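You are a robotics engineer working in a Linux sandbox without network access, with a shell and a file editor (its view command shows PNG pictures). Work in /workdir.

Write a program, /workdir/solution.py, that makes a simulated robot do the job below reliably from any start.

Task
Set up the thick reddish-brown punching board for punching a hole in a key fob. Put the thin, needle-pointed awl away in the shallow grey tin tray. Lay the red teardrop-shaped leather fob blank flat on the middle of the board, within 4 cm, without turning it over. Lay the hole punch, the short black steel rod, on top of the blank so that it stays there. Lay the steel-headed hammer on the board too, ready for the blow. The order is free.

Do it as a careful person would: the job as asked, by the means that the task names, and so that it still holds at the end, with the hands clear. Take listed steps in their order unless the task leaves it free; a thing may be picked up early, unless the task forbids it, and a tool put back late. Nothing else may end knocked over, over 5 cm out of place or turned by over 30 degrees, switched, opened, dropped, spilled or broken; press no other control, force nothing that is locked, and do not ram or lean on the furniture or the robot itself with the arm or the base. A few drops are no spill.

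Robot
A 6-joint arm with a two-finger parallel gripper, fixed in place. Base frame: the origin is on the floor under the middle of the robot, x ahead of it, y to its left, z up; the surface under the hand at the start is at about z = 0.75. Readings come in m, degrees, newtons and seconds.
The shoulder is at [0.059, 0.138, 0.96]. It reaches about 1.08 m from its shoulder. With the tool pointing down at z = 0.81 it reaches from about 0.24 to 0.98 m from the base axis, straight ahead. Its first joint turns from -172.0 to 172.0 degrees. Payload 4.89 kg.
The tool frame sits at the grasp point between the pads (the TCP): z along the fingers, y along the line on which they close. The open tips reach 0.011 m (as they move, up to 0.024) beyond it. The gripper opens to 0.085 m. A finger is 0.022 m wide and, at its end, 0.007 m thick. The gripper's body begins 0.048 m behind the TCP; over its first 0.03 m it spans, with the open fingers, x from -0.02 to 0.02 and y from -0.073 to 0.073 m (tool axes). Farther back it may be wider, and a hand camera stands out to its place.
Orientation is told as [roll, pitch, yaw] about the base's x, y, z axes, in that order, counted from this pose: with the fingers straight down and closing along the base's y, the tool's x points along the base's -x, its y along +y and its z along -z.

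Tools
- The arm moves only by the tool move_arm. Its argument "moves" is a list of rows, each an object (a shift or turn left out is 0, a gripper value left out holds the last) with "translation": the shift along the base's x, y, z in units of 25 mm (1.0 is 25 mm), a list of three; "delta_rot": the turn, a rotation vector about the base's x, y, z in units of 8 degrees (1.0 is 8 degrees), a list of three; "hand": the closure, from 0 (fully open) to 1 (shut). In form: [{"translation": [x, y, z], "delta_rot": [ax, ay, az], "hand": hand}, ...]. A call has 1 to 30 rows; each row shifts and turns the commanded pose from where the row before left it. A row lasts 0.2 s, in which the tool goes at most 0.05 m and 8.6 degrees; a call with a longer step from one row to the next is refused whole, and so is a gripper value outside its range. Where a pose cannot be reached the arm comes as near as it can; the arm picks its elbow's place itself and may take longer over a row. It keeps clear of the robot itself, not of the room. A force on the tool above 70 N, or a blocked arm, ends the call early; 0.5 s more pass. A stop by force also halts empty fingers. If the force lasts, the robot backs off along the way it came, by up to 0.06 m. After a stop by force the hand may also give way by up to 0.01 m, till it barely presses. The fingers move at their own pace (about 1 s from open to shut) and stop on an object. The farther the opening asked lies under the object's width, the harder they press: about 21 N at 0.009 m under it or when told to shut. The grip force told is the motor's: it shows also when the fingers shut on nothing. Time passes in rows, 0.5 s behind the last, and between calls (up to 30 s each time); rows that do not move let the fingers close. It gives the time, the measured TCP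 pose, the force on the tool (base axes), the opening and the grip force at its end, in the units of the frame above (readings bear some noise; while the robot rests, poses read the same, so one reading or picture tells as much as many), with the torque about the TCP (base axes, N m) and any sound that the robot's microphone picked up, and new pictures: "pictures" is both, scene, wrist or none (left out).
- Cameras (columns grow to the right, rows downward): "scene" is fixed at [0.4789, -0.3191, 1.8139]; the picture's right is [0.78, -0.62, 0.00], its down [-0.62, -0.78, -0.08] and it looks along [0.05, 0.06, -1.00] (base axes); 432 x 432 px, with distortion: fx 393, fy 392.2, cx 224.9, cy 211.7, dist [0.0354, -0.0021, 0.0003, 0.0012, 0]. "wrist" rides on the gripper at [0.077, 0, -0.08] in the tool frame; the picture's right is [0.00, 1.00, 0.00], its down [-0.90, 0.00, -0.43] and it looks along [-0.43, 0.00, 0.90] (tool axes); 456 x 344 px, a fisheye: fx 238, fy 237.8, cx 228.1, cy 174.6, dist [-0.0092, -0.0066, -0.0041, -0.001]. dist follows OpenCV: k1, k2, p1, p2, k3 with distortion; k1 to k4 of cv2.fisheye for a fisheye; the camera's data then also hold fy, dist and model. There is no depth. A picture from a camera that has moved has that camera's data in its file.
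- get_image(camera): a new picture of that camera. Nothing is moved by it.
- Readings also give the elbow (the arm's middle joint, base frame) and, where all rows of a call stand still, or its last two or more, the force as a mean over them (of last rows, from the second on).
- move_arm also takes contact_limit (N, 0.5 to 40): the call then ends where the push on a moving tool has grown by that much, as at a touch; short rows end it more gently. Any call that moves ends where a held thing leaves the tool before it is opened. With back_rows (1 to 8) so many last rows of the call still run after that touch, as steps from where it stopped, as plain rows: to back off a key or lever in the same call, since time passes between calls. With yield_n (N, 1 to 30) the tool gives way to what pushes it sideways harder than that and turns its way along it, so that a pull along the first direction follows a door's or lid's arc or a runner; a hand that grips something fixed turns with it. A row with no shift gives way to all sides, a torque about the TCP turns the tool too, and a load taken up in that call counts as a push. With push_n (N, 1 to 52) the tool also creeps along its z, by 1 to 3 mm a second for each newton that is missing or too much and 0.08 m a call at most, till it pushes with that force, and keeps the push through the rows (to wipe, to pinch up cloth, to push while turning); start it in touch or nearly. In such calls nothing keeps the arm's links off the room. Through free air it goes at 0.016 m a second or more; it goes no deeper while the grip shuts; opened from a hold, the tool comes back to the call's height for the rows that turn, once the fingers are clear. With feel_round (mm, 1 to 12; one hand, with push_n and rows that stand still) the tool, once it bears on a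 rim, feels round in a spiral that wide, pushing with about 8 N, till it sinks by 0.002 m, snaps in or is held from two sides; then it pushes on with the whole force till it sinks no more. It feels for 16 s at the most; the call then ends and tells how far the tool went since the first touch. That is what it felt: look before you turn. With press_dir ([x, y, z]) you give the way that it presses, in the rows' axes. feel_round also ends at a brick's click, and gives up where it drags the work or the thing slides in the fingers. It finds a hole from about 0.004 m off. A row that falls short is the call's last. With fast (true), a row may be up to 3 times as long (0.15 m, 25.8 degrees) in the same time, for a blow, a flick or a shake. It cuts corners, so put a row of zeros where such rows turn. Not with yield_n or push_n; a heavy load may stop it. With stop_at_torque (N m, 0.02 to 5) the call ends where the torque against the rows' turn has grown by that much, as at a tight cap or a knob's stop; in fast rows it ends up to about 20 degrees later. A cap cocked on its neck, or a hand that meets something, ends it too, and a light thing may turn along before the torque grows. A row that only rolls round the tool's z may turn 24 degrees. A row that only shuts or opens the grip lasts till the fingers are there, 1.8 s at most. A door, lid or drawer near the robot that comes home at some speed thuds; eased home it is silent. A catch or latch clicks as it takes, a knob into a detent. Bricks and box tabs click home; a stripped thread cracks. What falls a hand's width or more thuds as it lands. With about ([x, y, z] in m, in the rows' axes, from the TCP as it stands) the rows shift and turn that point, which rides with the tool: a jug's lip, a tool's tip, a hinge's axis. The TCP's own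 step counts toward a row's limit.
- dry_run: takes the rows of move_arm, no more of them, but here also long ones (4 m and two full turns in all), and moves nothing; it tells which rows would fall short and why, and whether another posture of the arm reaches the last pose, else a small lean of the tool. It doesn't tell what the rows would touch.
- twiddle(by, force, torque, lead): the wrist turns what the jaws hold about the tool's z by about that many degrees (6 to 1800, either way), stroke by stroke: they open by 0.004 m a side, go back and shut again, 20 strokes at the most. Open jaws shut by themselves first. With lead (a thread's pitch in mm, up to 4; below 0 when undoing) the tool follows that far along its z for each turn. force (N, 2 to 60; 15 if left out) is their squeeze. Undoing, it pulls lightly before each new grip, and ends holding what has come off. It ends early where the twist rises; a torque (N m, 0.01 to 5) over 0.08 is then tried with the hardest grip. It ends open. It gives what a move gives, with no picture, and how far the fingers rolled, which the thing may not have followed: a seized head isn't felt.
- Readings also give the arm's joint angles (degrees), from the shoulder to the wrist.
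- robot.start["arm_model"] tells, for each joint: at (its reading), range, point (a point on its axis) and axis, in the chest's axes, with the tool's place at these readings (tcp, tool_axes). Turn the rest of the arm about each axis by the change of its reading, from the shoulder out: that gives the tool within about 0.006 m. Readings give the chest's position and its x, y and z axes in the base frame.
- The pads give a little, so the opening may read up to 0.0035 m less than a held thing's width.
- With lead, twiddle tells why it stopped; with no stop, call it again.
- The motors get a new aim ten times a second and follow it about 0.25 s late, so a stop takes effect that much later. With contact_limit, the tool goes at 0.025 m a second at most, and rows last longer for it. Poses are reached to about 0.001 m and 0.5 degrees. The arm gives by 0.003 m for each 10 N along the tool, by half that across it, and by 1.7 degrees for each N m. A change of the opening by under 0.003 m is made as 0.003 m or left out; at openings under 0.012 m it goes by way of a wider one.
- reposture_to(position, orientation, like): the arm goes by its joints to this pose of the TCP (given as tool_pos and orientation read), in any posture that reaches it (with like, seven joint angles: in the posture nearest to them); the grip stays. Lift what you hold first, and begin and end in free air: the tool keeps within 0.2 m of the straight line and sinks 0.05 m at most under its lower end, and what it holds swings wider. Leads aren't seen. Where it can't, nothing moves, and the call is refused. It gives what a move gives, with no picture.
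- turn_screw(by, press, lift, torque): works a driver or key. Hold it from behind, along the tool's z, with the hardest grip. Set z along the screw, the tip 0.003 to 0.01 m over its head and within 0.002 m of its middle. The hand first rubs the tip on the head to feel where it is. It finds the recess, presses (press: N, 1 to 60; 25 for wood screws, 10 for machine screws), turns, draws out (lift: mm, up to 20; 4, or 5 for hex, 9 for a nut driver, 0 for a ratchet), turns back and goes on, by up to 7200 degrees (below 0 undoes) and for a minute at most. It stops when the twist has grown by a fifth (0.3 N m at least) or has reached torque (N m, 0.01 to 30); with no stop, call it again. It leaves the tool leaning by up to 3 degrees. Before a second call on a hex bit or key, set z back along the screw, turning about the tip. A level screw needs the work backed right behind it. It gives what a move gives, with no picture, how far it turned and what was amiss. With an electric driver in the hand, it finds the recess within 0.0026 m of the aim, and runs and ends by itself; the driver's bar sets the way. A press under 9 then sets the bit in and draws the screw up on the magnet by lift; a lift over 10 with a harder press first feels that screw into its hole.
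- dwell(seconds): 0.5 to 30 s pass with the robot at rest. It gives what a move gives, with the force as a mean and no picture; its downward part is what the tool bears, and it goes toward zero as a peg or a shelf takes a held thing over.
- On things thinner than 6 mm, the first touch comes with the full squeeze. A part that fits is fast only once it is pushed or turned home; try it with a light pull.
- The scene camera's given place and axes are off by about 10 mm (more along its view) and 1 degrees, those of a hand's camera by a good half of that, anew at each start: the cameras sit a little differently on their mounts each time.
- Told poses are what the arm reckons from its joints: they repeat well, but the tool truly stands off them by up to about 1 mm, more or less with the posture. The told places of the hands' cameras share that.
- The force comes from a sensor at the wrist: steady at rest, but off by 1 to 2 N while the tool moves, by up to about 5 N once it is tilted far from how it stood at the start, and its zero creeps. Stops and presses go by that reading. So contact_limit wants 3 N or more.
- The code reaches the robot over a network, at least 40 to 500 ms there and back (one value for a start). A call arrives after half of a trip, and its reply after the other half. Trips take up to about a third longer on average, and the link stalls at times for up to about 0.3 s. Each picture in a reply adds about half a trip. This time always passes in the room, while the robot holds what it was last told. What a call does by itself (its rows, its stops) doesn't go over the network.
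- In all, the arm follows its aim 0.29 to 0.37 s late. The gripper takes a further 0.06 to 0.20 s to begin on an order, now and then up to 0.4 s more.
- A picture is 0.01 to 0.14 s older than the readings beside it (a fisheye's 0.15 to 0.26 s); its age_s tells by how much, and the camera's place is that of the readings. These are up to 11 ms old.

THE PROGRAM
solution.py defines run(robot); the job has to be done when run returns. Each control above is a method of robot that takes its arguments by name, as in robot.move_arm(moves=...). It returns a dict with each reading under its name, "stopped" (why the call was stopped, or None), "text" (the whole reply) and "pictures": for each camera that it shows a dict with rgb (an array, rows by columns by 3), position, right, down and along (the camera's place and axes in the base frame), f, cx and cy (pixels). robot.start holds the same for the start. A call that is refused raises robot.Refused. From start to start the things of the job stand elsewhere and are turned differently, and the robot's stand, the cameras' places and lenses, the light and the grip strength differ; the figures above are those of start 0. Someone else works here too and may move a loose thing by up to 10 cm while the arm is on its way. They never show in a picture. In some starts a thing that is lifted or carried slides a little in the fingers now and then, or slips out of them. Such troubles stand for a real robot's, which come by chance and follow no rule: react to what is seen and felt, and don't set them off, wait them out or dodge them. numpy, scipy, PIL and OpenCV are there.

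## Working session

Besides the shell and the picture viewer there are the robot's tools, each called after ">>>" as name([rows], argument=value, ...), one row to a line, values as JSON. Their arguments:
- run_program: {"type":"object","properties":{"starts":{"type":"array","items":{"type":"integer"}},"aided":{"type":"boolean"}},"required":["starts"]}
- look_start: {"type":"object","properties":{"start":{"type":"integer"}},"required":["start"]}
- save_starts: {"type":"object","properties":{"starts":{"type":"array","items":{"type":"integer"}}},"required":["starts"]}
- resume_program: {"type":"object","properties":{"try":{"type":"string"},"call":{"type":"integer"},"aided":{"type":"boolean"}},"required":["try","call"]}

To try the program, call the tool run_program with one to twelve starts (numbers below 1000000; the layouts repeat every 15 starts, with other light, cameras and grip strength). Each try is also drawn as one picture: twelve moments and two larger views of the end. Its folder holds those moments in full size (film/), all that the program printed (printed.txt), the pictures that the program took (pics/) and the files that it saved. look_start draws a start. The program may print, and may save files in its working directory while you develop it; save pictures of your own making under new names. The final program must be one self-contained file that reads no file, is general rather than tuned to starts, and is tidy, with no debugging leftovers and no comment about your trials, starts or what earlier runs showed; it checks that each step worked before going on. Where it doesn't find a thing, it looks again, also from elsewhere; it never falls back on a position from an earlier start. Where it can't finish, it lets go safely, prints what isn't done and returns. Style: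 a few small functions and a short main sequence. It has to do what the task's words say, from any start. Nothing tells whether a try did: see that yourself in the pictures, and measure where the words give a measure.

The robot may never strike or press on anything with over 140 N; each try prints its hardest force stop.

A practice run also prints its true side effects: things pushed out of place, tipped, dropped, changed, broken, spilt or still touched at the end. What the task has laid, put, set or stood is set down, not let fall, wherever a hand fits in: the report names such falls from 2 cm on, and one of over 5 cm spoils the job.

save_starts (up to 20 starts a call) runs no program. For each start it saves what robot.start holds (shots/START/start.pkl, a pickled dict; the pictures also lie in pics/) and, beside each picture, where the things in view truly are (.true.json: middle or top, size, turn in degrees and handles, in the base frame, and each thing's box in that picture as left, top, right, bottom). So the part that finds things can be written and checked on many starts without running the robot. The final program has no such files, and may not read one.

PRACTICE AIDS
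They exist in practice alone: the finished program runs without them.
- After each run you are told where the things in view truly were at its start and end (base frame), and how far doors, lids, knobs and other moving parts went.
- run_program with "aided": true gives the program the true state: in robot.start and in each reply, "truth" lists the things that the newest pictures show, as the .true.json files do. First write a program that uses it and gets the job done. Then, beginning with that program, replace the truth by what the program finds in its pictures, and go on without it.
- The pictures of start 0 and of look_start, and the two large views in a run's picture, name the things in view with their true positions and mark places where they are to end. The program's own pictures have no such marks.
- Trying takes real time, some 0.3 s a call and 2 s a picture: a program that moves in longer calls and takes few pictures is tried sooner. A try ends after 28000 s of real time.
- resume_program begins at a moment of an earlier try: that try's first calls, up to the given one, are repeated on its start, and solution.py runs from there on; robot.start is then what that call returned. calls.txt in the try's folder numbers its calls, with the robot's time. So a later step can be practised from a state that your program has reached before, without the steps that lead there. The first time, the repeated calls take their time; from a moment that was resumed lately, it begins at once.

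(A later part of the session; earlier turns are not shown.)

View /workdir/dev/ends.png

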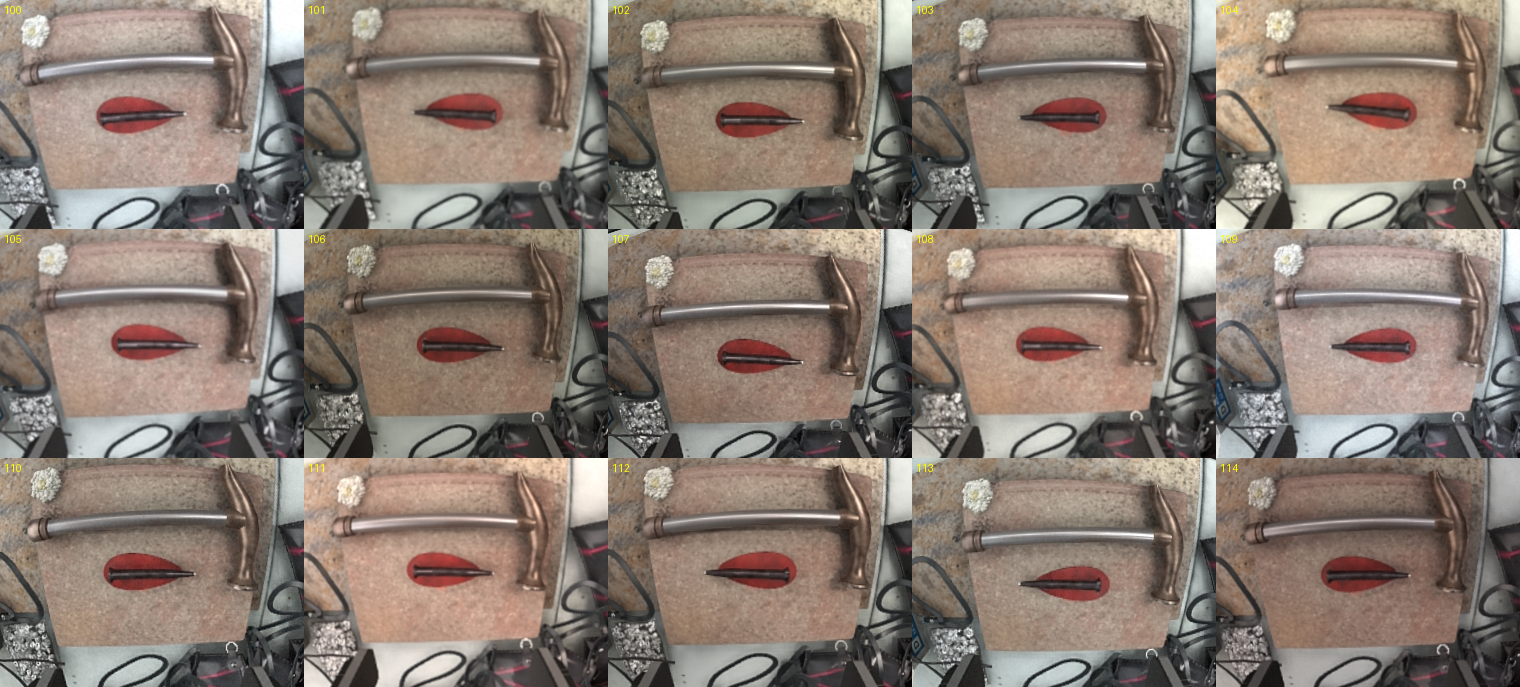

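View /workdir/dev/retries.png

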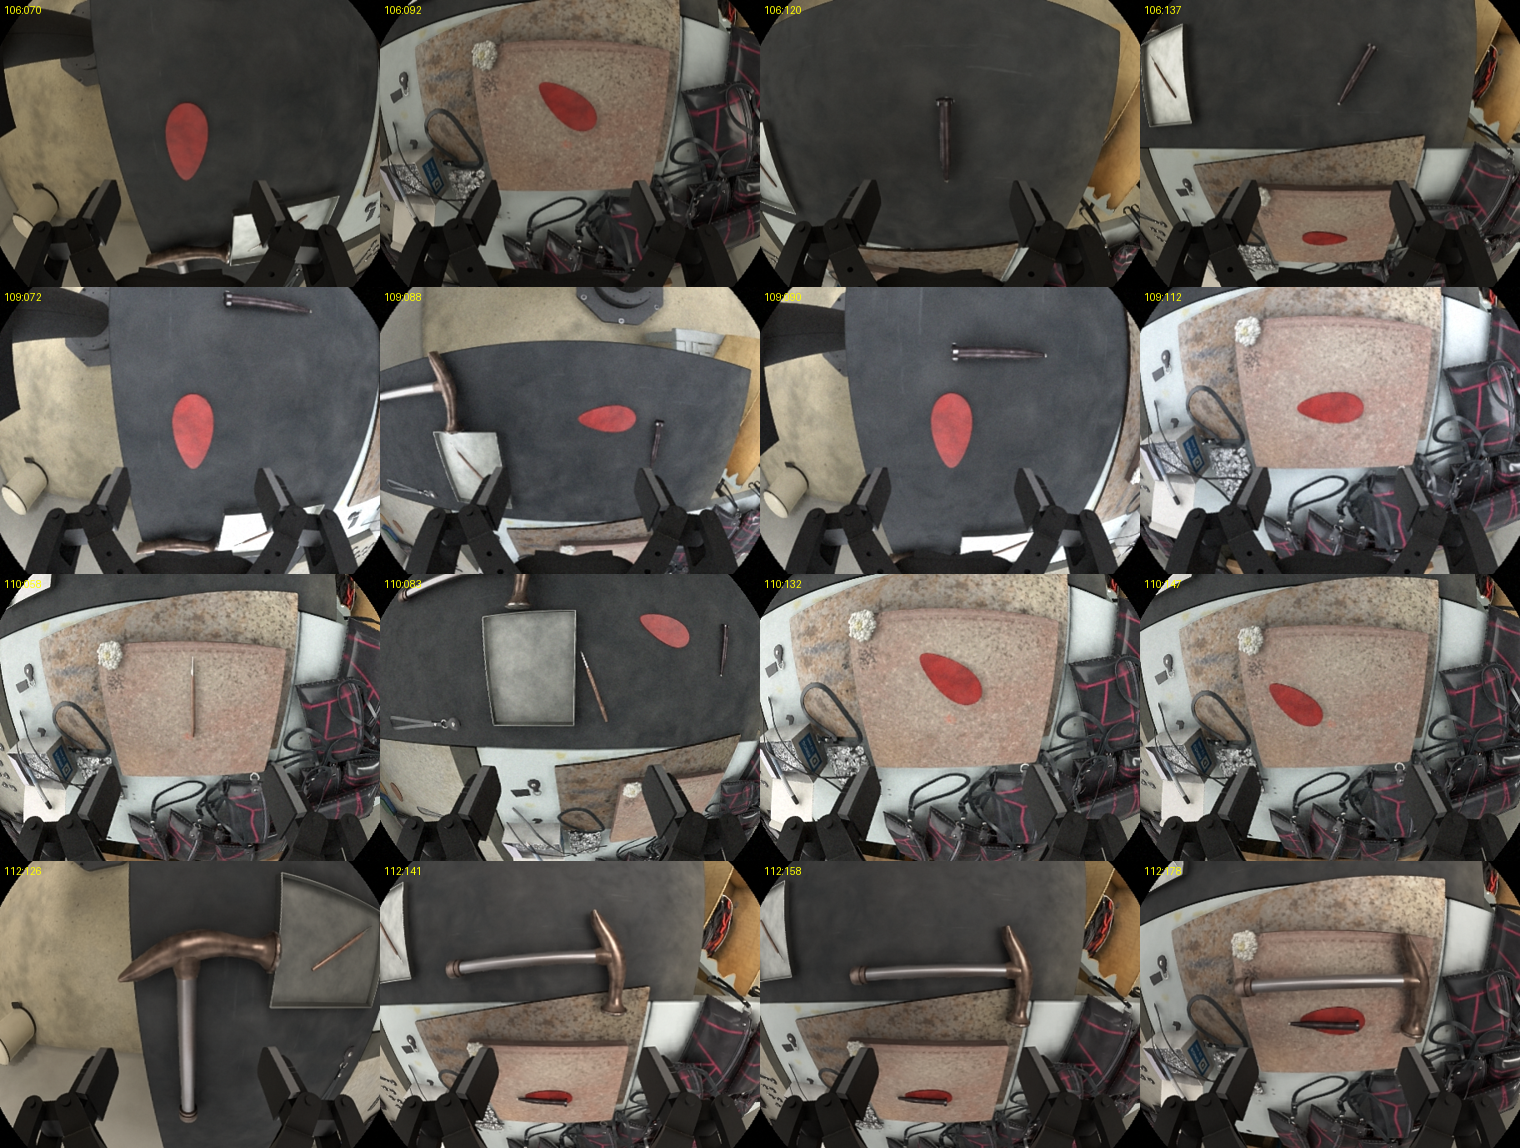

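```bash
cd /workdir && for r in 018_start106 019_start109 019_start110 019_start112; do echo "== $r"; python - <<EOF
t=[float(l.split()[1]) for l in open('runs/$r/calls.txt') if l.split()[0].isdigit()]
d=[b-a for a,b in zip([0]+t,t)]
print(' '.join('%d:%.1f'%(i+1,x) for i,x in enumerate(d) if i>=30))
EOF
done
```

```text
== 018_start106
31:3.1 32:1.1 33:5.1 34:1.2 35:1.5 36:1.5 37:1.1 38:1.9 39:2.3 40:3.4 41:4.3 42:1.5 43:1.9 44:2.1 45:2.1 46:1.3 47:1.4 48:1.2 49:4.7 50:2.2 51:6.3 52:1.3 53:4.1 54:1.3 55:1.8 56:1.1 57:7.0 58:1.0 59:1.7 60:1.5 61:1.3 62:3.3 63:2.3 64:2.9 65:1.3 66:1.5 67:1.7 68:4.0 69:1.3 70:1.8 71:1.3 72:2.9 73:1.3 74:1.9 75:1.1 76:5.2 77:1.1 78:1.7 79:1.5 80:1.1 81:5.1 82:2.4 83:1.5 84:1.5 85:1.6 86:3.6 87:1.3 88:1.6 89:1.3 90:1.5 91:1.3 92:7.5 93:1.3 94:1.9 95:1.3 96:2.3 97:1.1 98:6.8 99:1.3 100:1.7 101:1.5 102:1.3 103:2.1 104:1.5 105:1.3 106:2.1 107:2.4 108:1.3 109:2.7 110:1.3 111:2.5 112:1.3 113:2.2 114:1.1 115:6.8 116:1.1 117:1.7 118:1.4 119:1.3 120:1.9 121:2.3 122:3.5 123:2.1 124:1.3 125:1.5 126:1.8 127:3.5 128:1.3 129:1.5 130:1.3 131:8.7 132:1.3 133:3.9 134:1.3 135:2.1 136:1.1 137:7.1 138:1.1 139:1.9 140:1.4 141:1.5 142:5.1 143:2.3 144:1.3 145:4.0 146:1.5 147:1.5 148:1.9 149:3.5 150:1.3 151:3.7 152:1.3 153:1.4 154:1.2 155:3.9 156:1.3 157:1.6 158:1.2 159:1.5 160:1.3 161:1.6 162:1.3 163:1.9 164:1.3 165:1.8 166:1.0 167:2.3
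== 019_start109
31:2.6 32:1.1 33:5.0 34:1.1 35:1.4 36:1.5 37:1.0 38:1.9 39:2.3 40:3.5 41:4.1 42:1.5 43:1.8 44:1.9 45:1.9 46:1.2 47:1.5 48:1.2 49:3.9 50:1.2 51:5.9 52:1.2 53:3.8 54:1.2 55:2.0 56:1.1 57:6.7 58:1.0 59:1.5 60:1.9 61:1.6 62:1.7 63:3.4 64:1.3 65:3.6 66:1.2 67:3.8 68:1.2 69:1.8 70:1.0 71:7.0 72:1.1 73:1.6 74:1.5 75:1.3 76:3.4 77:2.3 78:3.5 79:2.5 80:1.4 81:1.5 82:1.7 83:3.6 84:1.3 85:1.7 86:1.3 87:1.4 88:1.3 89:6.7 90:1.3 91:1.8 92:1.3 93:2.2 94:1.0 95:6.8 96:1.1 97:1.7 98:1.4 99:1.3 100:2.3 101:2.2 102:3.5 103:2.1 104:1.5 105:1.4 106:1.9 107:3.5 108:1.2 109:1.5 110:1.3 111:7.8 112:1.2 113:4.1 114:1.3 115:2.0 116:1.1 117:7.0 118:1.1 119:1.9 120:1.4 121:1.5 122:5.3 123:2.2 124:1.3 125:4.2 126:1.4 127:1.5 128:1.9 129:3.4 130:1.3 131:3.6 132:1.3 133:1.4 134:1.2 135:3.7 136:1.2 137:1.5 138:1.3 139:1.4 140:1.3 141:1.4 142:1.3 143:1.8 144:1.2 145:1.7 146:1.1 147:2.4
== 019_start110
31:2.7 32:0.9 33:5.0 34:0.9 35:1.3 36:1.3 37:0.9 38:1.8 39:1.3 40:1.1 41:1.9 42:2.9 43:1.1 44:3.9 45:1.9 46:2.1 47:1.1 48:2.5 49:0.9 50:4.8 51:0.9 52:1.7 53:1.3 54:0.9 55:1.1 56:2.1 57:2.7 58:1.3 59:1.1 60:1.9 61:1.5 62:1.1 63:1.4 64:1.1 65:2.1 66:1.1 67:2.3 68:0.9 69:6.6 70:0.9 71:1.3 72:1.3 73:1.2 74:1.6 75:4.1 76:1.3 77:1.7 78:1.7 79:1.7 80:1.1 81:1.2 82:1.1 83:4.1 84:2.0 85:5.2 86:1.1 87:4.1 88:1.1 89:1.7 90:0.9 91:6.8 92:0.9 93:1.3 94:1.3 95:1.1 96:2.9 97:2.1 98:2.9 99:1.3 100:1.3 101:1.5 102:3.9 103:1.1 104:1.7 105:1.1 106:2.7 107:1.1 108:1.8 109:0.9 110:5.0 111:0.9 112:1.5 113:1.3 114:1.3 115:1.6 116:2.3 117:1.1 118:1.3 119:1.1 120:2.6 121:1.1 122:1.6 123:0.9 124:5.2 125:0.9 126:1.3 127:1.3 128:0.9 129:4.9 130:2.2 131:1.3 132:1.3 133:1.5 134:3.3 135:1.1 136:1.3 137:1.1 138:1.3 139:1.1 140:6.1 141:1.2 142:1.5 143:1.1 144:2.0 145:0.9 146:6.7 147:0.9 148:1.5 149:1.3 150:1.1 151:2.1 152:2.1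 153:3.3 154:1.9 155:1.3 156:1.3 157:1.7 158:3.2 159:1.1 160:1.3 161:1.0 162:7.7 163:1.1 164:3.6 165:1.1 166:2.2 167:0.9 168:6.9 169:0.9 170:1.5 171:1.3 172:1.3 173:5.1 174:2.1 175:1.1 176:3.9 177:1.3 178:1.3 179:1.7 180:3.3 181:1.1 182:3.4 183:1.1 184:1.1 185:1.1 186:3.3 187:1.1 188:1.3 189:1.1 190:1.2 191:1.1 192:1.3 193:1.1 194:1.6 195:1.1 196:1.4 197:0.9 198:2.2
== 019_start112
31:2.5 32:0.9 33:5.1 34:1.0 35:1.4 36:1.3 37:1.0 38:1.9 39:2.1 40:5.0 41:4.2 42:1.3 43:1.8 44:2.0 45:4.9 46:1.2 47:1.3 48:1.1 49:4.4 50:2.1 51:6.1 52:1.1 53:2.6 54:1.2 55:1.5 56:1.0 57:6.8 58:1.0 59:1.4 60:1.3 61:1.2 62:3.0 63:2.2 64:3.3 65:2.5 66:1.4 67:1.4 68:1.3 69:3.4 70:1.2 71:1.6 72:1.2 73:1.3 74:1.1 75:6.4 76:1.2 77:1.7 78:1.1 79:2.1 80:0.9 81:6.8 82:0.9 83:1.6 84:1.4 85:1.1 86:2.2 87:2.1 88:3.6 89:2.0 90:1.4 91:1.3 92:2.0 93:3.6 94:1.1 95:1.4 96:1.1 97:7.6 98:1.1 99:3.7 100:1.2 101:1.9 102:0.9 103:6.9 104:1.0 105:1.6 106:1.3 107:1.4 108:4.9 109:1.4 110:1.0 111:2.0 112:3.4 113:1.2 114:3.9 115:1.2 116:2.1 117:1.0 118:6.9 119:0.9 120:1.6 121:1.4 122:1.4 123:1.4 124:1.2 125:0.9 126:1.8 127:3.3 128:1.2 129:3.9 130:1.2 131:2.1 132:1.0 133:6.8 134:1.0 135:1.6 136:1.4 137:1.3 138:1.0 139:2.2 140:1.2 141:4.2 142:1.2 143:1.4 144:1.8 145:3.4 146:1.1 147:3.3 148:1.2 149:1.2 150:1.2 151:3.5 152:1.2 153:1.4 154:1.1 155:1.3 156:1.2 157:1.2 158:1.3 159:1.6 160:1.2 161:1.5 162:1.0 163:2.3
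```

>>> run_program(starts=[4021,17342,90518,123459,250007,371113,486200,555561,702019,864205], aided=false)

```text
start 4021: the program ran to its end; ended at 307 s after 147 calls; force stops 0; side effects: none; picture: runs/020_start4021/film.png
truly, at the start (base frame, m): scratch awl middle [0.91, -0.119, 0.778], turned -83.0 degrees; tin tray top [0.56, -0.43, 0.75], turned -90.0 degrees; key fob blank middle [0.424, -0.263, 0.752], turned -97.0 degrees; punching board middle [0.874, -0.139, 0.767], turned -90.0 degrees; hole punch middle [0.503, -0.102, 0.756], turned -90.0 degrees; cobbler hammer middle [0.403, -0.547, 0.765], turned -90.0 degrees; wax lump middle [0.775, -0.251, 0.78], turned -90.0 degrees; steel plate middle [0.808, -0.19, 0.754], turned -90.0 degrees; pouch mouth middle [0.777, 0.157, 0.807], turned to -0.0 degrees (shut 0.0, open 26.0); zip slider middle [0.716, 0.209, 0.833], slid to 0.0 (shut 0.0, open 0.119); strap end middle [0.677, 0.193, 0.801], turned to -2.0 degrees (shut -70.0, open 70.0); leather pouch middle [0.771, 0.162, 0.791], turned -7.0 degrees; pouch mouth middle [0.879, 0.113, 0.803], turned to -0.0 degrees (shut 0.0, open 26.0); wrist strap middle [0.852, 0.163, 0.814]; strapless pouch middle [0.878, 0.114, 0.786], turned 31.0 degrees; tin tray middle [0.56, -0.43, 0.757], turned -90.0 degrees
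truly, at the end (base frame, m): scratch awl middle [0.549, -0.443, 0.754], turned -55.0 degrees; tin tray top [0.56, -0.43, 0.75], turned -90.0 degrees; key fob blank middle [0.88, -0.14, 0.777], turned -91.0 degrees; punching board middle [0.874, -0.139, 0.767], turned -90.0 degrees; hole punch middle [0.881, -0.151, 0.785], turned 175.0 degrees; cobbler hammer middle [0.829, -0.14, 0.791], turned -90.0 degrees; wax lump middle [0.775, -0.251, 0.78], turned -90.0 degrees; strap end middle [0.677, 0.193, 0.801], turned to -2.1 degrees (shut -70.0, open 70.0); steel plate middle [0.808, -0.19, 0.754], turned -90.0 degrees; zip slider middle [0.716, 0.209, 0.833], slid to 0.0 (shut 0.0, open 0.119); pouch mouth middle [0.777, 0.157, 0.807], turned to -0.0 degrees (shut 0.0, open 26.0); leather pouch middle [0.771, 0.162, 0.791], turned -7.0 degrees; tin tray middle [0.56, -0.43, 0.757], turned -90.0 degrees; wrist strap middle [0.673, 0.193, 0.737]; pouch mouth middle [0.879, 0.113, 0.803], turned to -0.0 degrees (shut 0.0, open 26.0); wrist strap middle [0.852, 0.163, 0.814]
truly, parts that move: pouch mouth turns from 0 (shut) to 26 (open) degrees: -0 at the start, -0 to -0 on the way, -0 at the end; zip slider slides from 0 (shut) to 119 (open) mm: 0 at the start, 0 to 0 on the way, 0 at the end; strap end turns from -70 (shut) to 70 (open) degrees: -2 at the start, -2.5 to 0 on the way, -2.1 at the end; pouch mouth turns from 0 (shut) to 26 (open) degrees: -0 at the start, -0 to -0 on the way, -0 at the end; pouch mouth turns from 0 (shut) to 26 (open) degrees: -0 at the start, -0 to -0 on the way, -0 at the end; pouch mouth turns from 0 (shut) to 26 (open) degrees: -0 at the start, -0 to -0 on the way, -0 at the end; strap end turns from -70 (shut) to 70 (open) degrees: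 -1.5 at the start, -1.7 to -1.5 on the way, -1.7 at the end; strap end turns from -70 (shut) to 70 (open) degrees: -0.9 at the start, -1 to -0.7 on the way, -0.7 at the end
Done: all four things are in their places.

start 17342: the program ran to its end; ended at 294 s after 133 calls; force stops 0; side effects: none; picture: runs/020_start17342/film.png
truly, at the start (base frame, m): scratch awl middle [0.96, -0.169, 0.778], turned -83.0 degrees; tin tray top [0.493, -0.352, 0.75], turned -90.0 degrees; key fob blank middle [0.636, -0.458, 0.752], turned 117.0 degrees; punching board middle [0.924, -0.189, 0.767], turned -90.0 degrees; hole punch middle [0.553, -0.152, 0.756], turned -90.0 degrees; cobbler hammer middle [0.485, -0.717, 0.765], turned -100.0 degrees; strap end middle [0.727, 0.143, 0.801], turned to -2.0 degrees (shut -70.0, open 70.0); zip slider middle [0.766, 0.159, 0.833], slid to 0.0 (shut 0.0, open 0.119); wrist strap middle [0.722, 0.143, 0.737]; pouch mouth middle [0.827, 0.107, 0.807], turned to -0.0 degrees (shut 0.0, open 26.0); wrist strap middle [0.73, 0.295, 0.757]; strap end middle [0.767, 0.364, 0.823], turned to -0.4 degrees (shut -70.0, open 70.0); pouch mouth middle [0.852, 0.269, 0.844], turned to -0.0 degrees (shut 0.0, open 26.0); leather pouch middle [0.821, 0.112, 0.791], turned -7.0 degrees; leather pouch middle [0.846, 0.267, 0.825], turned -1.0 degrees; zip slider middle [0.8, 0.405, 0.856], slid to -0.0 (shut 0.0, open 0.148)
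truly, at the end (base frame, m): scratch awl middle [0.48, -0.361, 0.754], turned -55.0 degrees; tin tray top [0.493, -0.352, 0.75], turned -90.0 degrees; key fob blank middle [0.934, -0.192, 0.777], turned 91.0 degrees; punching board middle [0.924, -0.189, 0.767], turned -90.0 degrees; hole punch middle [0.934, -0.181, 0.785], turned -3.0 degrees; cobbler hammer middle [0.883, -0.188, 0.791], turned -88.0 degrees; strap end middle [0.727, 0.143, 0.801], turned to -2.1 degrees (shut -70.0, open 70.0); tin tray middle [0.493, -0.352, 0.757], turned -90.0 degrees; zip slider middle [0.766, 0.159, 0.833], slid to 0.0 (shut 0.0, open 0.119); pouch mouth middle [0.827, 0.107, 0.807], turned to -0.0 degrees (shut 0.0, open 26.0); wrist strap middle [0.722, 0.143, 0.737]; wax lump middle [0.825, -0.301, 0.78], turned -90.0 degrees; leather pouch middle [0.821, 0.112, 0.791], turned -7.0 degrees; steel plate middle [0.858, -0.24, 0.754], turned -90.0 degrees
truly, parts that move: strap end turns from -70 (shut) to 70 (open) degrees: -2 at the start, -2 to -2 on the way, -2 at the end; zip slider slides from 0 (shut) to 119 (open) mm: 0 at the start, 0 to 0 on the way, 0 at the end; pouch mouth turns from 0 (shut) to 26 (open) degrees: -0 at the start, -0 to -0 on the way, -0 at the end; strap end turns from -70 (shut) to 70 (open) degrees: -0.4 at the start, -0.4 to -0.4 on the way, -0.4 at the end; pouch mouth turns from 0 (shut) to 26 (open) degrees: -0 at the start, -0 to -0 on the way, -0 at the end; zip slider slides from 0 (shut) to 148 (open) mm: -0 at the start, -0 to -0 on the way, -0 at the end; pouch mouth turns from 0 (shut) to 26 (open) degrees: -0 at the start, -0 to -0 on the way, -0 at the end; pouch mouth turns from 0 (shut) to 26 (open) degrees: -0 at the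 start, -0 to -0 on the way, -0 at the end
Done: all four things are in their places.

start 90518: the program ran to its end; ended at 277 s after 133 calls; force stops 0; side effects: none; picture: runs/020_start90518/film.png
truly, at the start (base frame, m): scratch awl middle [0.96, -0.168, 0.778], turned -83.0 degrees; tin tray top [0.499, -0.374, 0.75], turned 94.0 degrees; key fob blank middle [0.586, -0.235, 0.752], turned -22.0 degrees; punching board middle [0.924, -0.189, 0.767], turned -90.0 degrees; hole punch middle [0.553, -0.152, 0.756], turned -90.0 degrees; cobbler hammer middle [0.453, -0.597, 0.765], turned -90.0 degrees; tin tray middle [0.499, -0.374, 0.757], turned 94.0 degrees
truly, at the end (base frame, m): scratch awl middle [0.488, -0.387, 0.754], turned -51.0 degrees; tin tray top [0.499, -0.374, 0.75], turned 94.0 degrees; key fob blank middle [0.932, -0.191, 0.777], turned -89.0 degrees; punching board middle [0.924, -0.189, 0.767], turned -90.0 degrees; hole punch middle [0.932, -0.205, 0.785], turned 178.0 degrees; cobbler hammer middle [0.881, -0.191, 0.791], turned -89.0 degrees; strap end middle [0.727, 0.143, 0.801], turned to -2.1 degrees (shut -70.0, open 70.0); zip slider middle [0.766, 0.159, 0.833], slid to 0.0 (shut 0.0, open 0.119); tin tray middle [0.499, -0.374, 0.757], turned 94.0 degrees; pouch mouth middle [0.827, 0.107, 0.807], turned to -0.0 degrees (shut 0.0, open 26.0); wrist strap middle [0.722, 0.143, 0.737]; wax lump middle [0.825, -0.301, 0.78], turned -90.0 degrees; leather pouch middle [0.821, 0.112, 0.791], turned -7.0 degrees; steel plate middle [0.858, -0.24, 0.754], turned -90.0 degrees
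truly, parts that move: pouch mouth turns from 0 (shut) to 26 (open) degrees: -0 at the start, -0 to -0 on the way, -0 at the end; strap end turns from -70 (shut) to 70 (open) degrees: -1.5 at the start, -2.1 to 0 on the way, -2.1 at the end; pouch mouth turns from 0 (shut) to 26 (open) degrees: -0 at the start, -0 to -0 on the way, -0 at the end; zip slider slides from 0 (shut) to 122 (open) mm: 0 at the start, 0 to 0 on the way, 0 at the end; pouch mouth turns from 0 (shut) to 26 (open) degrees: -0 at the start, -0 to -0 on the way, -0 at the end; strap end turns from -70 (shut) to 70 (open) degrees: -1.5 at the start, -1.6 to -1.5 on the way, -1.6 at the end; strap end turns from -70 (shut) to 70 (open) degrees: -0.9 at the start, -1 to -0.9 on the way, -1 at the end; zip slider slides from 0 (shut) to 109 (open) mm: -0 at the start, -0 to -0 on the way, -0 at the end
Done: all four things are in their places.

start 123459: the program ran to its end; ended at 469 s after 198 calls; force stops 0; side effects: none; picture: runs/020_start123459/film.png
truly, at the start (base frame, m): scratch awl middle [0.91, -0.169, 0.778], turned -83.0 degrees; tin tray top [0.444, -0.441, 0.75], turned 89.0 degrees; key fob blank middle [0.508, -0.072, 0.752], turned 103.0 degrees; punching board middle [0.874, -0.189, 0.767], turned -90.0 degrees; hole punch middle [0.503, -0.152, 0.756], turned -90.0 degrees; cobbler hammer middle [0.447, -0.774, 0.765], turned -105.0 degrees; zip slider middle [0.716, 0.159, 0.833], slid to 0.0 (shut 0.0, open 0.119); strap end middle [0.677, 0.143, 0.801], turned to -2.0 degrees (shut -70.0, open 70.0); wrist strap middle [0.672, 0.143, 0.737]; pouch mouth middle [0.777, 0.107, 0.807], turned to -0.0 degrees (shut 0.0, open 26.0); zip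 slider middle [0.794, 0.072, 0.818], slid to 0.0 (shut 0.0, open 0.122); leather pouch middle [0.771, 0.112, 0.791], turned -7.0 degrees; wrist strap middle [0.68, 0.295, 0.757]; pouch mouth middle [0.802, 0.269, 0.844], turned to -0.0 degrees (shut 0.0, open 26.0); strap end middle [0.717, 0.364, 0.823], turned to -0.4 degrees (shut -70.0, open 70.0); leather pouch middle [0.796, 0.267, 0.825], turned -1.0 degrees
truly, at the end (base frame, m): scratch awl middle [0.436, -0.448, 0.754], turned -55.0 degrees; tin tray top [0.447, -0.445, 0.75], turned 89.0 degrees; key fob blank middle [0.884, -0.189, 0.777], turned 86.0 degrees; punching board middle [0.874, -0.189, 0.767], turned -90.0 degrees; hole punch middle [0.885, -0.178, 0.785], turned -7.0 degrees; cobbler hammer middle [0.832, -0.192, 0.791], turned -88.0 degrees; strap end middle [0.677, 0.143, 0.801], turned to -2.1 degrees (shut -70.0, open 70.0); zip slider middle [0.716, 0.159, 0.833], slid to 0.0 (shut 0.0, open 0.119); pouch mouth middle [0.777, 0.107, 0.807], turned to -0.0 degrees (shut 0.0, open 26.0); wax lump middle [0.775, -0.301, 0.78], turned -90.0 degrees; leather pouch middle [0.771, 0.112, 0.791], turned -7.0 degrees; wrist strap middle [0.673, 0.143, 0.737]; steel plate middle [0.808, -0.24, 0.754], turned -90.0 degrees; wrist strap middle [0.852, 0.113, 0.814]; pouch mouth middle [0.879, 0.063, 0.803], turned to -0.0 degrees (shut 0.0, open 26.0); strapless pouch middle [0.878, 0.064, 0.786], turned 31.0 degrees
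truly, parts that move: zip slider slides from 0 (shut) to 119 (open) mm: 0 at the start, 0 to 0 on the way, 0 at the end; strap end turns from -70 (shut) to 70 (open) degrees: -2 at the start, -2 to -2 on the way, -2 at the end; pouch mouth turns from 0 (shut) to 26 (open) degrees: -0 at the start, -0 to -0 on the way, -0 at the end; zip slider slides from 0 (shut) to 122 (open) mm: 0 at the start, 0 to 0 on the way, 0 at the end; pouch mouth turns from 0 (shut) to 26 (open) degrees: -0 at the start, -0 to -0 on the way, -0 at the end; strap end turns from -70 (shut) to 70 (open) degrees: -0.4 at the start, -0.4 to -0.4 on the way, -0.4 at the end; strap end turns from -70 (shut) to 70 (open) degrees: -1.5 at the start, -2.1 to 0 on the way, -2.1 at the end; pouch mouth turns from 0 (shut) to 26 (open) degrees: -0 at the start, -0 to -0 on the way, -0 at the end
Done: all four things are in their places.

start 250007: the program ran to its end; ended at 428 s after 215 calls; force stops 0; side effects: none; picture: runs/020_start250007/film.png
truly, at the start (base frame, m): scratch awl middle [0.96, -0.168, 0.778], turned -83.0 degrees; tin tray top [0.493, -0.352, 0.75], turned -90.0 degrees; key fob blank middle [0.636, -0.458, 0.752], turned 117.0 degrees; punching board middle [0.924, -0.189, 0.767], turned -90.0 degrees; hole punch middle [0.553, -0.152, 0.756], turned -90.0 degrees; cobbler hammer middle [0.485, -0.717, 0.765], turned -100.0 degrees; tin tray middle [0.493, -0.352, 0.757], turned -90.0 degrees; wax lump middle [0.825, -0.301, 0.78], turned -90.0 degrees
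truly, at the end (base frame, m): scratch awl middle [0.481, -0.363, 0.754], turned 123.0 degrees; tin tray top [0.493, -0.352, 0.75], turned -90.0 degrees; key fob blank middle [0.934, -0.194, 0.778], turned 90.0 degrees; punching board middle [0.924, -0.189, 0.767], turned -90.0 degrees; hole punch middle [0.934, -0.182, 0.785], turned -5.0 degrees; cobbler hammer middle [0.884, -0.19, 0.791], turned -90.0 degrees; tin tray middle [0.493, -0.352, 0.757], turned -90.0 degrees; strap end middle [0.727, 0.143, 0.801], turned to -2.1 degrees (shut -70.0, open 70.0); zip slider middle [0.766, 0.159, 0.833], slid to 0.0 (shut 0.0, open 0.119); pouch mouth middle [0.827, 0.107, 0.807], turned to -0.0 degrees (shut 0.0, open 26.0); wrist strap middle [0.722, 0.143, 0.737]; wax lump middle [0.825, -0.301, 0.78], turned -90.0 degrees; leather pouch middle [0.821, 0.112, 0.791], turned -7.0 degrees; steel plate middle [0.858, -0.24, 0.754], turned -90.0 degrees
truly, parts that move: pouch mouth turns from 0 (shut) to 26 (open) degrees: -0 at the start, -0 to -0 on the way, -0 at the end; pouch mouth turns from 0 (shut) to 26 (open) degrees: -0 at the start, -0 to -0 on the way, -0 at the end; strap end turns from -70 (shut) to 70 (open) degrees: -1.5 at the start, -2.1 to 0 on the way, -2.1 at the end; zip slider slides from 0 (shut) to 122 (open) mm: 0 at the start, 0 to 0 on the way, 0 at the end; pouch mouth turns from 0 (shut) to 26 (open) degrees: -0 at the start, -0 to -0 on the way, -0 at the end; strap end turns from -70 (shut) to 70 (open) degrees: -1.5 at the start, -1.7 to -1.5 on the way, -1.7 at the end; strap end turns from -70 (shut) to 70 (open) degrees: -0.9 at the start, -1 to -0.7 on the way, -0.7 at the end; zip slider slides from 0 (shut) to 109 (open) mm: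 -0 at the start, -0 to -0 on the way, -0 at the end
Done: all four things are in their places.

start 371113: the program ran to its end; ended at 382 s after 166 calls; force stops 0; side effects: none; picture: runs/020_start371113/film.png
truly, at the start (base frame, m): scratch awl middle [0.91, -0.118, 0.778], turned -83.0 degrees; tin tray top [0.507, -0.351, 0.75], turned 86.0 degrees; key fob blank middle [0.448, -0.166, 0.752], turned -21.0 degrees; punching board middle [0.874, -0.139, 0.767], turned -90.0 degrees; hole punch middle [0.503, -0.102, 0.756], turned -90.0 degrees; cobbler hammer middle [0.408, -0.673, 0.765], turned -99.0 degrees; tin tray middle [0.507, -0.351, 0.757], turned 86.0 degrees; wax lump middle [0.775, -0.251, 0.78], turned -90.0 degrees; ring tab middle [0.794, -0.44, 0.753], turned 10.0 degrees; steel plate middle [0.808, -0.19, 0.754], turned -90.0 degrees; wrist strap tab middle [0.65, -0.593, 0.753], turned -90.0 degrees; leather blank middle [0.813, -0.474, 0.751], turned -90.0 degrees; strap end middle [0.65, -0.626, 0.752], turned to 0.0 degrees (shut -70.0, open 70.0)
truly, at the end (base frame, m): scratch awl middle [0.496, -0.359, 0.754], turned 121.0 degrees; tin tray top [0.507, -0.351, 0.75], turned 86.0 degrees; key fob blank middle [0.882, -0.141, 0.777], turned -97.0 degrees; punching board middle [0.874, -0.139, 0.767], turned -90.0 degrees; hole punch middle [0.883, -0.152, 0.785], turned 171.0 degrees; cobbler hammer middle [0.832, -0.14, 0.791], turned -90.0 degrees; wax lump middle [0.775, -0.251, 0.78], turned -90.0 degrees; tin tray middle [0.507, -0.351, 0.757], turned 86.0 degrees; steel plate middle [0.808, -0.19, 0.754], turned -90.0 degrees; strap end middle [0.677, 0.193, 0.801], turned to -2.2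 degrees (shut -70.0, open 70.0); zip slider middle [0.716, 0.209, 0.833], slid to 0.0 (shut 0.0, open 0.119); pouch mouth middle [0.776, 0.157, 0.807], turned to -0.0 degrees (shut 0.0, open 26.0); leather pouch middle [0.771, 0.162, 0.791], turned -7.0 degrees; wrist strap middle [0.673, 0.193, 0.737]; pouch mouth middle [0.879, 0.113, 0.803], turned to 0.0 degrees (shut 0.0, open 26.0); wrist strap middle [0.852, 0.163, 0.814]
truly, parts that move: strap end turns from -70 (shut) to 70 (open) degrees: 0 at the start, -2.5 to 0 on the way, -2.2 at the end; pouch mouth turns from 0 (shut) to 26 (open) degrees: -0 at the start, -0 to -0 on the way, -0 at the end; pouch mouth turns from 0 (shut) to 26 (open) degrees: -0 at the start, -0 to -0 on the way, 0 at the end; pouch mouth turns from 0 (shut) to 26 (open) degrees: -0 at the start, -0 to -0 on the way, -0 at the end; zip slider slides from 0 (shut) to 109 (open) mm: -0 at the start, -0 to -0 on the way, -0 at the end; strap end turns from -70 (shut) to 70 (open) degrees: -1.5 at the start, -1.7 to -1.5 on the way, -1.7 at the end; strap end turns from -70 (shut) to 70 (open) degrees: -0.9 at the start, -0.9 to -0.7 on the way, -0.7 at the end; zip slider slides from 0 (shut) to 122 (open) mm: 0 at the start, 0 to 0 on the way, 0 at the end
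Done: all four things are in their places.

start 486200: the program ran to its end; ended at 373 s after 166 calls; force stops 0; side effects: none; picture: runs/020_start486200/film.png
truly, at the start (base frame, m): scratch awl middle [0.91, -0.118, 0.778], turned -83.0 degrees; tin tray top [0.56, -0.43, 0.75], turned -90.0 degrees; key fob blank middle [0.489, -0.228, 0.752], turned -105.0 degrees; punching board middle [0.874, -0.139, 0.767], turned -90.0 degrees; hole punch middle [0.503, -0.102, 0.756], turned -90.0 degrees; cobbler hammer middle [0.403, -0.547, 0.765], turned -90.0 degrees; tin tray middle [0.56, -0.43, 0.757], turned -90.0 degrees; wax lump middle [0.775, -0.251, 0.78], turned -90.0 degrees; ring tab middle [0.794, -0.44, 0.753], turned 10.0 degrees; wrist strap tab middle [0.65, -0.593, 0.753], turned -90.0 degrees; steel plate middle [0.808, -0.19, 0.754], turned -90.0 degrees; leather blank middle [0.813, -0.474, 0.751], turned -90.0 degrees; strap end middle [0.65, -0.626, 0.752], turned to 0.0 degrees (shut -70.0, open 70.0)
truly, at the end (base frame, m): scratch awl middle [0.55, -0.436, 0.754], turned -55.0 degrees; tin tray top [0.56, -0.43, 0.75], turned -90.0 degrees; key fob blank middle [0.883, -0.141, 0.777], turned -92.0 degrees; punching board middle [0.874, -0.139, 0.767], turned -90.0 degrees; hole punch middle [0.881, -0.157, 0.785], turned 175.0 degrees; cobbler hammer middle [0.832, -0.14, 0.791], turned -90.0 degrees; wax lump middle [0.775, -0.251, 0.78], turned -90.0 degrees; strap end middle [0.677, 0.193, 0.801], turned to -2.2 degrees (shut -70.0, open 70.0); steel plate middle [0.808, -0.19, 0.754], turned -90.0 degrees; zip slider middle [0.716, 0.209, 0.833], slid to 0.0 (shut 0.0, open 0.119); pouch mouth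 middle [0.777, 0.157, 0.807], turned to -0.0 degrees (shut 0.0, open 26.0); leather pouch middle [0.771, 0.162, 0.791], turned -7.0 degrees; tin tray middle [0.56, -0.43, 0.757], turned -90.0 degrees; wrist strap middle [0.673, 0.193, 0.737]; pouch mouth middle [0.879, 0.113, 0.803], turned to -0.0 degrees (shut 0.0, open 26.0); wrist strap middle [0.852, 0.163, 0.814]
truly, parts that move: strap end turns from -70 (shut) to 70 (open) degrees: 0 at the start, -2.2 to 0 on the way, -2.2 at the end; pouch mouth turns from 0 (shut) to 26 (open) degrees: -0 at the start, -0 to -0 on the way, -0 at the end; pouch mouth turns from 0 (shut) to 26 (open) degrees: -0 at the start, -0 to -0 on the way, -0 at the end; strap end turns from -70 (shut) to 70 (open) degrees: -1.5 at the start, -1.7 to -1.5 on the way, -1.7 at the end; pouch mouth turns from 0 (shut) to 26 (open) degrees: -0 at the start, -0 to -0 on the way, -0 at the end; strap end turns from -70 (shut) to 70 (open) degrees: -0.9 at the start, -1 to -0.7 on the way, -0.7 at the end; zip slider slides from 0 (shut) to 109 (open) mm: -0 at the start, -0 to -0 on the way, -0 at the end; zip slider slides from 0 (shut) to 122 (open) mm: 0 at the start, 0 to 0 on the way, 0 at the end
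Done: all four things are in their places.

start 555561: the program ran to its end; ended at 293 s after 133 calls; force stops 0; side effects: none; picture: runs/020_start555561/film.png
truly, at the start (base frame, m): scratch awl middle [0.91, -0.218, 0.778], turned -83.0 degrees; tin tray top [0.56, -0.53, 0.75], turned -90.0 degrees; key fob blank middle [0.384, -0.337, 0.752], turned 79.0 degrees; punching board middle [0.874, -0.239, 0.767], turned -90.0 degrees; hole punch middle [0.503, -0.202, 0.756], turned -90.0 degrees; cobbler hammer middle [0.403, -0.647, 0.765], turned -90.0 degrees
truly, at the end (base frame, m): scratch awl middle [0.578, -0.519, 0.754], turned 125.0 degrees; tin tray top [0.56, -0.53, 0.75], turned -90.0 degrees; key fob blank middle [0.882, -0.239, 0.777], turned 89.0 degrees; punching board middle [0.874, -0.239, 0.767], turned -90.0 degrees; hole punch middle [0.883, -0.227, 0.785], turned -3.0 degrees; cobbler hammer middle [0.832, -0.24, 0.791], turned -88.0 degrees; strap end middle [0.677, 0.093, 0.801], turned to -2.1 degrees (shut -70.0, open 70.0); zip slider middle [0.716, 0.109, 0.833], slid to 0.0 (shut 0.0, open 0.119); pouch mouth middle [0.777, 0.057, 0.807], turned to -0.0 degrees (shut 0.0, open 26.0); leather pouch middle [0.771, 0.062, 0.791], turned -7.0 degrees; wrist strap middle [0.672, 0.093, 0.737]; wrist strap middle [0.852, 0.063, 0.814]; pouch mouth middle [0.879, 0.013, 0.803], turned to -0.0 degrees (shut 0.0, open 26.0); wax lump middle [0.775, -0.351, 0.78], turned -90.0 degrees; steel plate middle [0.808, -0.29, 0.754], turned -90.0 degrees; strap end middle [0.684, 0.245, 0.82], turned to -2.6 degrees (shut -70.0, open 70.0)
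truly, parts that move: strap end turns from -70 (shut) to 70 (open) degrees: -1.5 at the start, -2.1 to 0 on the way, -2.1 at the end; pouch mouth turns from 0 (shut) to 26 (open) degrees: -0 at the start, -0 to -0 on the way, -0 at the end; strap end turns from -70 (shut) to 70 (open) degrees: -1.5 at the start, -1.6 to -1.5 on the way, -1.6 at the end; strap end turns from -70 (shut) to 70 (open) degrees: -0.9 at the start, -1 to -0.9 on the way, -0.9 at the end; zip slider slides from 0 (shut) to 109 (open) mm: -0 at the start, -0 to -0 on the way, -0 at the end; pouch mouth turns from 0 (shut) to 26 (open) degrees: -0 at the start, -0 to -0 on the way, -0 at the end; pouch mouth turns from 0 (shut) to 26 (open) degrees: -0 at the start, -0 to -0 on the way, -0 at the end; zip slider slides from 0 (shut) to 122 (open) mm: 0 at the start, 0 to 0 on the way, 0 at the end
Done: all four things are in their places.

start 702019: the program ran to its end; ended at 275 s after 133 calls; force stops 0; side effects: none; picture: runs/020_start702019/film.png
truly, at the start (base frame, m): scratch awl middle [0.91, -0.119, 0.778], turned -83.0 degrees; tin tray top [0.56, -0.43, 0.75], turned -90.0 degrees; key fob blank middle [0.428, -0.246, 0.752], turned -89.0 degrees; punching board middle [0.874, -0.139, 0.767], turned -90.0 degrees; hole punch middle [0.503, -0.102, 0.756], turned -90.0 degrees; cobbler hammer middle [0.403, -0.547, 0.765], turned -90.0 degrees; tin tray middle [0.56, -0.43, 0.757], turned -90.0 degrees; wax lump middle [0.775, -0.251, 0.78], turned -90.0 degrees; ring tab middle [0.794, -0.44, 0.753], turned 10.0 degrees; steel plate middle [0.808, -0.19, 0.754], turned -90.0 degrees; wrist strap tab middle [0.65, -0.593, 0.753], turned -90.0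 degrees; leather blank middle [0.813, -0.474, 0.751], turned -90.0 degrees
truly, at the end (base frame, m): scratch awl middle [0.547, -0.438, 0.754], turned -55.0 degrees; tin tray top [0.56, -0.43, 0.75], turned -90.0 degrees; key fob blank middle [0.88, -0.143, 0.777], turned -91.0 degrees; punching board middle [0.874, -0.139, 0.767], turned -90.0 degrees; hole punch middle [0.878, -0.156, 0.785], turned 177.0 degrees; cobbler hammer middle [0.83, -0.144, 0.791], turned -88.0 degrees; wax lump middle [0.775, -0.251, 0.78], turned -90.0 degrees; zip slider middle [0.794, 0.122, 0.818], slid to 0.0 (shut 0.0, open 0.122); strap end middle [0.677, 0.193, 0.801], turned to -2.1 degrees (shut -70.0, open 70.0); steel plate middle [0.808, -0.19, 0.754], turned -90.0 degrees; zip slider middle [0.716, 0.209, 0.833], slid to 0.0 (shut 0.0, open 0.119); pouch mouth middle [0.777, 0.157, 0.807], turned to -0.0 degrees (shut 0.0, open 26.0); leather pouch middle [0.771, 0.162, 0.791], turned -7.0 degrees; tin tray middle [0.56, -0.43, 0.757], turned -90.0 degrees; wrist strap middle [0.672, 0.193, 0.737]; pouch mouth middle [0.879, 0.113, 0.803], turned to -0.0 degrees (shut 0.0, open 26.0)
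truly, parts that move: pouch mouth turns from 0 (shut) to 26 (open) degrees: -0 at the start, -0 to -0 on the way, -0 at the end; strap end turns from -70 (shut) to 70 (open) degrees: -1.5 at the start, -2.1 to 0 on the way, -2.1 at the end; pouch mouth turns from 0 (shut) to 26 (open) degrees: -0 at the start, -0 to -0 on the way, -0 at the end; strap end turns from -70 (shut) to 70 (open) degrees: -1.5 at the start, -1.7 to -1.5 on the way, -1.7 at the end; pouch mouth turns from 0 (shut) to 26 (open) degrees: -0 at the start, -0 to -0 on the way, -0 at the end; strap end turns from -70 (shut) to 70 (open) degrees: -0.9 at the start, -0.9 to -0.7 on the way, -0.7 at the end; zip slider slides from 0 (shut) to 109 (open) mm: -0 at the start, -0 to -0 on the way, -0 at the end; zip slider slides from 0 (shut) to 122 (open) mm: 0 at the start, 0 to 0 on the way, 0 at the end
Done: all four things are in their places.

start 864205: the program ran to its end; ended at 305 s after 133 calls; force stops 0; side effects: none; picture: runs/020_start864205/film.png
truly, at the start (base frame, m): scratch awl middle [0.91, -0.168, 0.778], turned -83.0 degrees; tin tray top [0.56, -0.48, 0.75], turned -90.0 degrees; key fob blank middle [0.392, -0.175, 0.752], turned -175.0 degrees; punching board middle [0.874, -0.189, 0.767], turned -90.0 degrees; hole punch middle [0.503, -0.152, 0.756], turned -90.0 degrees; cobbler hammer middle [0.403, -0.597, 0.765], turned -90.0 degrees; tin tray middle [0.56, -0.48, 0.757], turned -90.0 degrees; wax lump middle [0.775, -0.301, 0.78], turned -90.0 degrees
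truly, at the end (base frame, m): scratch awl middle [0.55, -0.488, 0.754], turned -55.0 degrees; tin tray top [0.56, -0.48, 0.75], turned -90.0 degrees; key fob blank middle [0.884, -0.19, 0.777], turned 87.0 degrees; punching board middle [0.874, -0.189, 0.767], turned -90.0 degrees; hole punch middle [0.885, -0.176, 0.785], turned -7.0 degrees; cobbler hammer middle [0.832, -0.191, 0.791], turned -88.0 degrees; strap end middle [0.677, 0.143, 0.801], turned to -2.1 degrees (shut -70.0, open 70.0); zip slider middle [0.716, 0.159, 0.833], slid to 0.0 (shut 0.0, open 0.119); pouch mouth middle [0.777, 0.107, 0.807], turned to -0.0 degrees (shut 0.0, open 26.0); wax lump middle [0.775, -0.301, 0.78], turned -90.0 degrees; leather pouch middle [0.771, 0.112, 0.791], turned -7.0 degrees; wrist strap middle [0.672, 0.143, 0.737]; steel plate middle [0.808, -0.24, 0.754], turned -90.0 degrees; wrist strap middle [0.852, 0.113, 0.814]; pouch mouth middle [0.879, 0.063, 0.803], turned to -0.0 degrees (shut 0.0, open 26.0); strapless pouch middle [0.878, 0.064, 0.786], turned 31.0 degrees
truly, parts that move: strap end turns from -70 (shut) to 70 (open) degrees: -1.5 at the start, -2.1 to 0 on the way, -2.1 at the end; pouch mouth turns from 0 (shut) to 26 (open) degrees: -0 at the start, -0 to -0 on the way, -0 at the end; strap end turns from -70 (shut) to 70 (open) degrees: -1.5 at the start, -1.7 to -1.5 on the way, -1.7 at the end; strap end turns from -70 (shut) to 70 (open) degrees: -0.9 at the start, -0.9 to -0.9 on the way, -0.9 at the end; pouch mouth turns from 0 (shut) to 26 (open) degrees: -0 at the start, -0 to -0 on the way, -0 at the end; pouch mouth turns from 0 (shut) to 26 (open) degrees: -0 at the start, -0 to -0 on the way, -0 at the end; zip slider slides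 from 0 (shut) to 109 (open) mm: -0 at the start, -0 to -0 on the way, -0 at the end; zip slider slides from 0 (shut) to 122 (open) mm: 0 at the start, 0 to 0 on the way, 0 at the end
Done: all four things are in their places.
```

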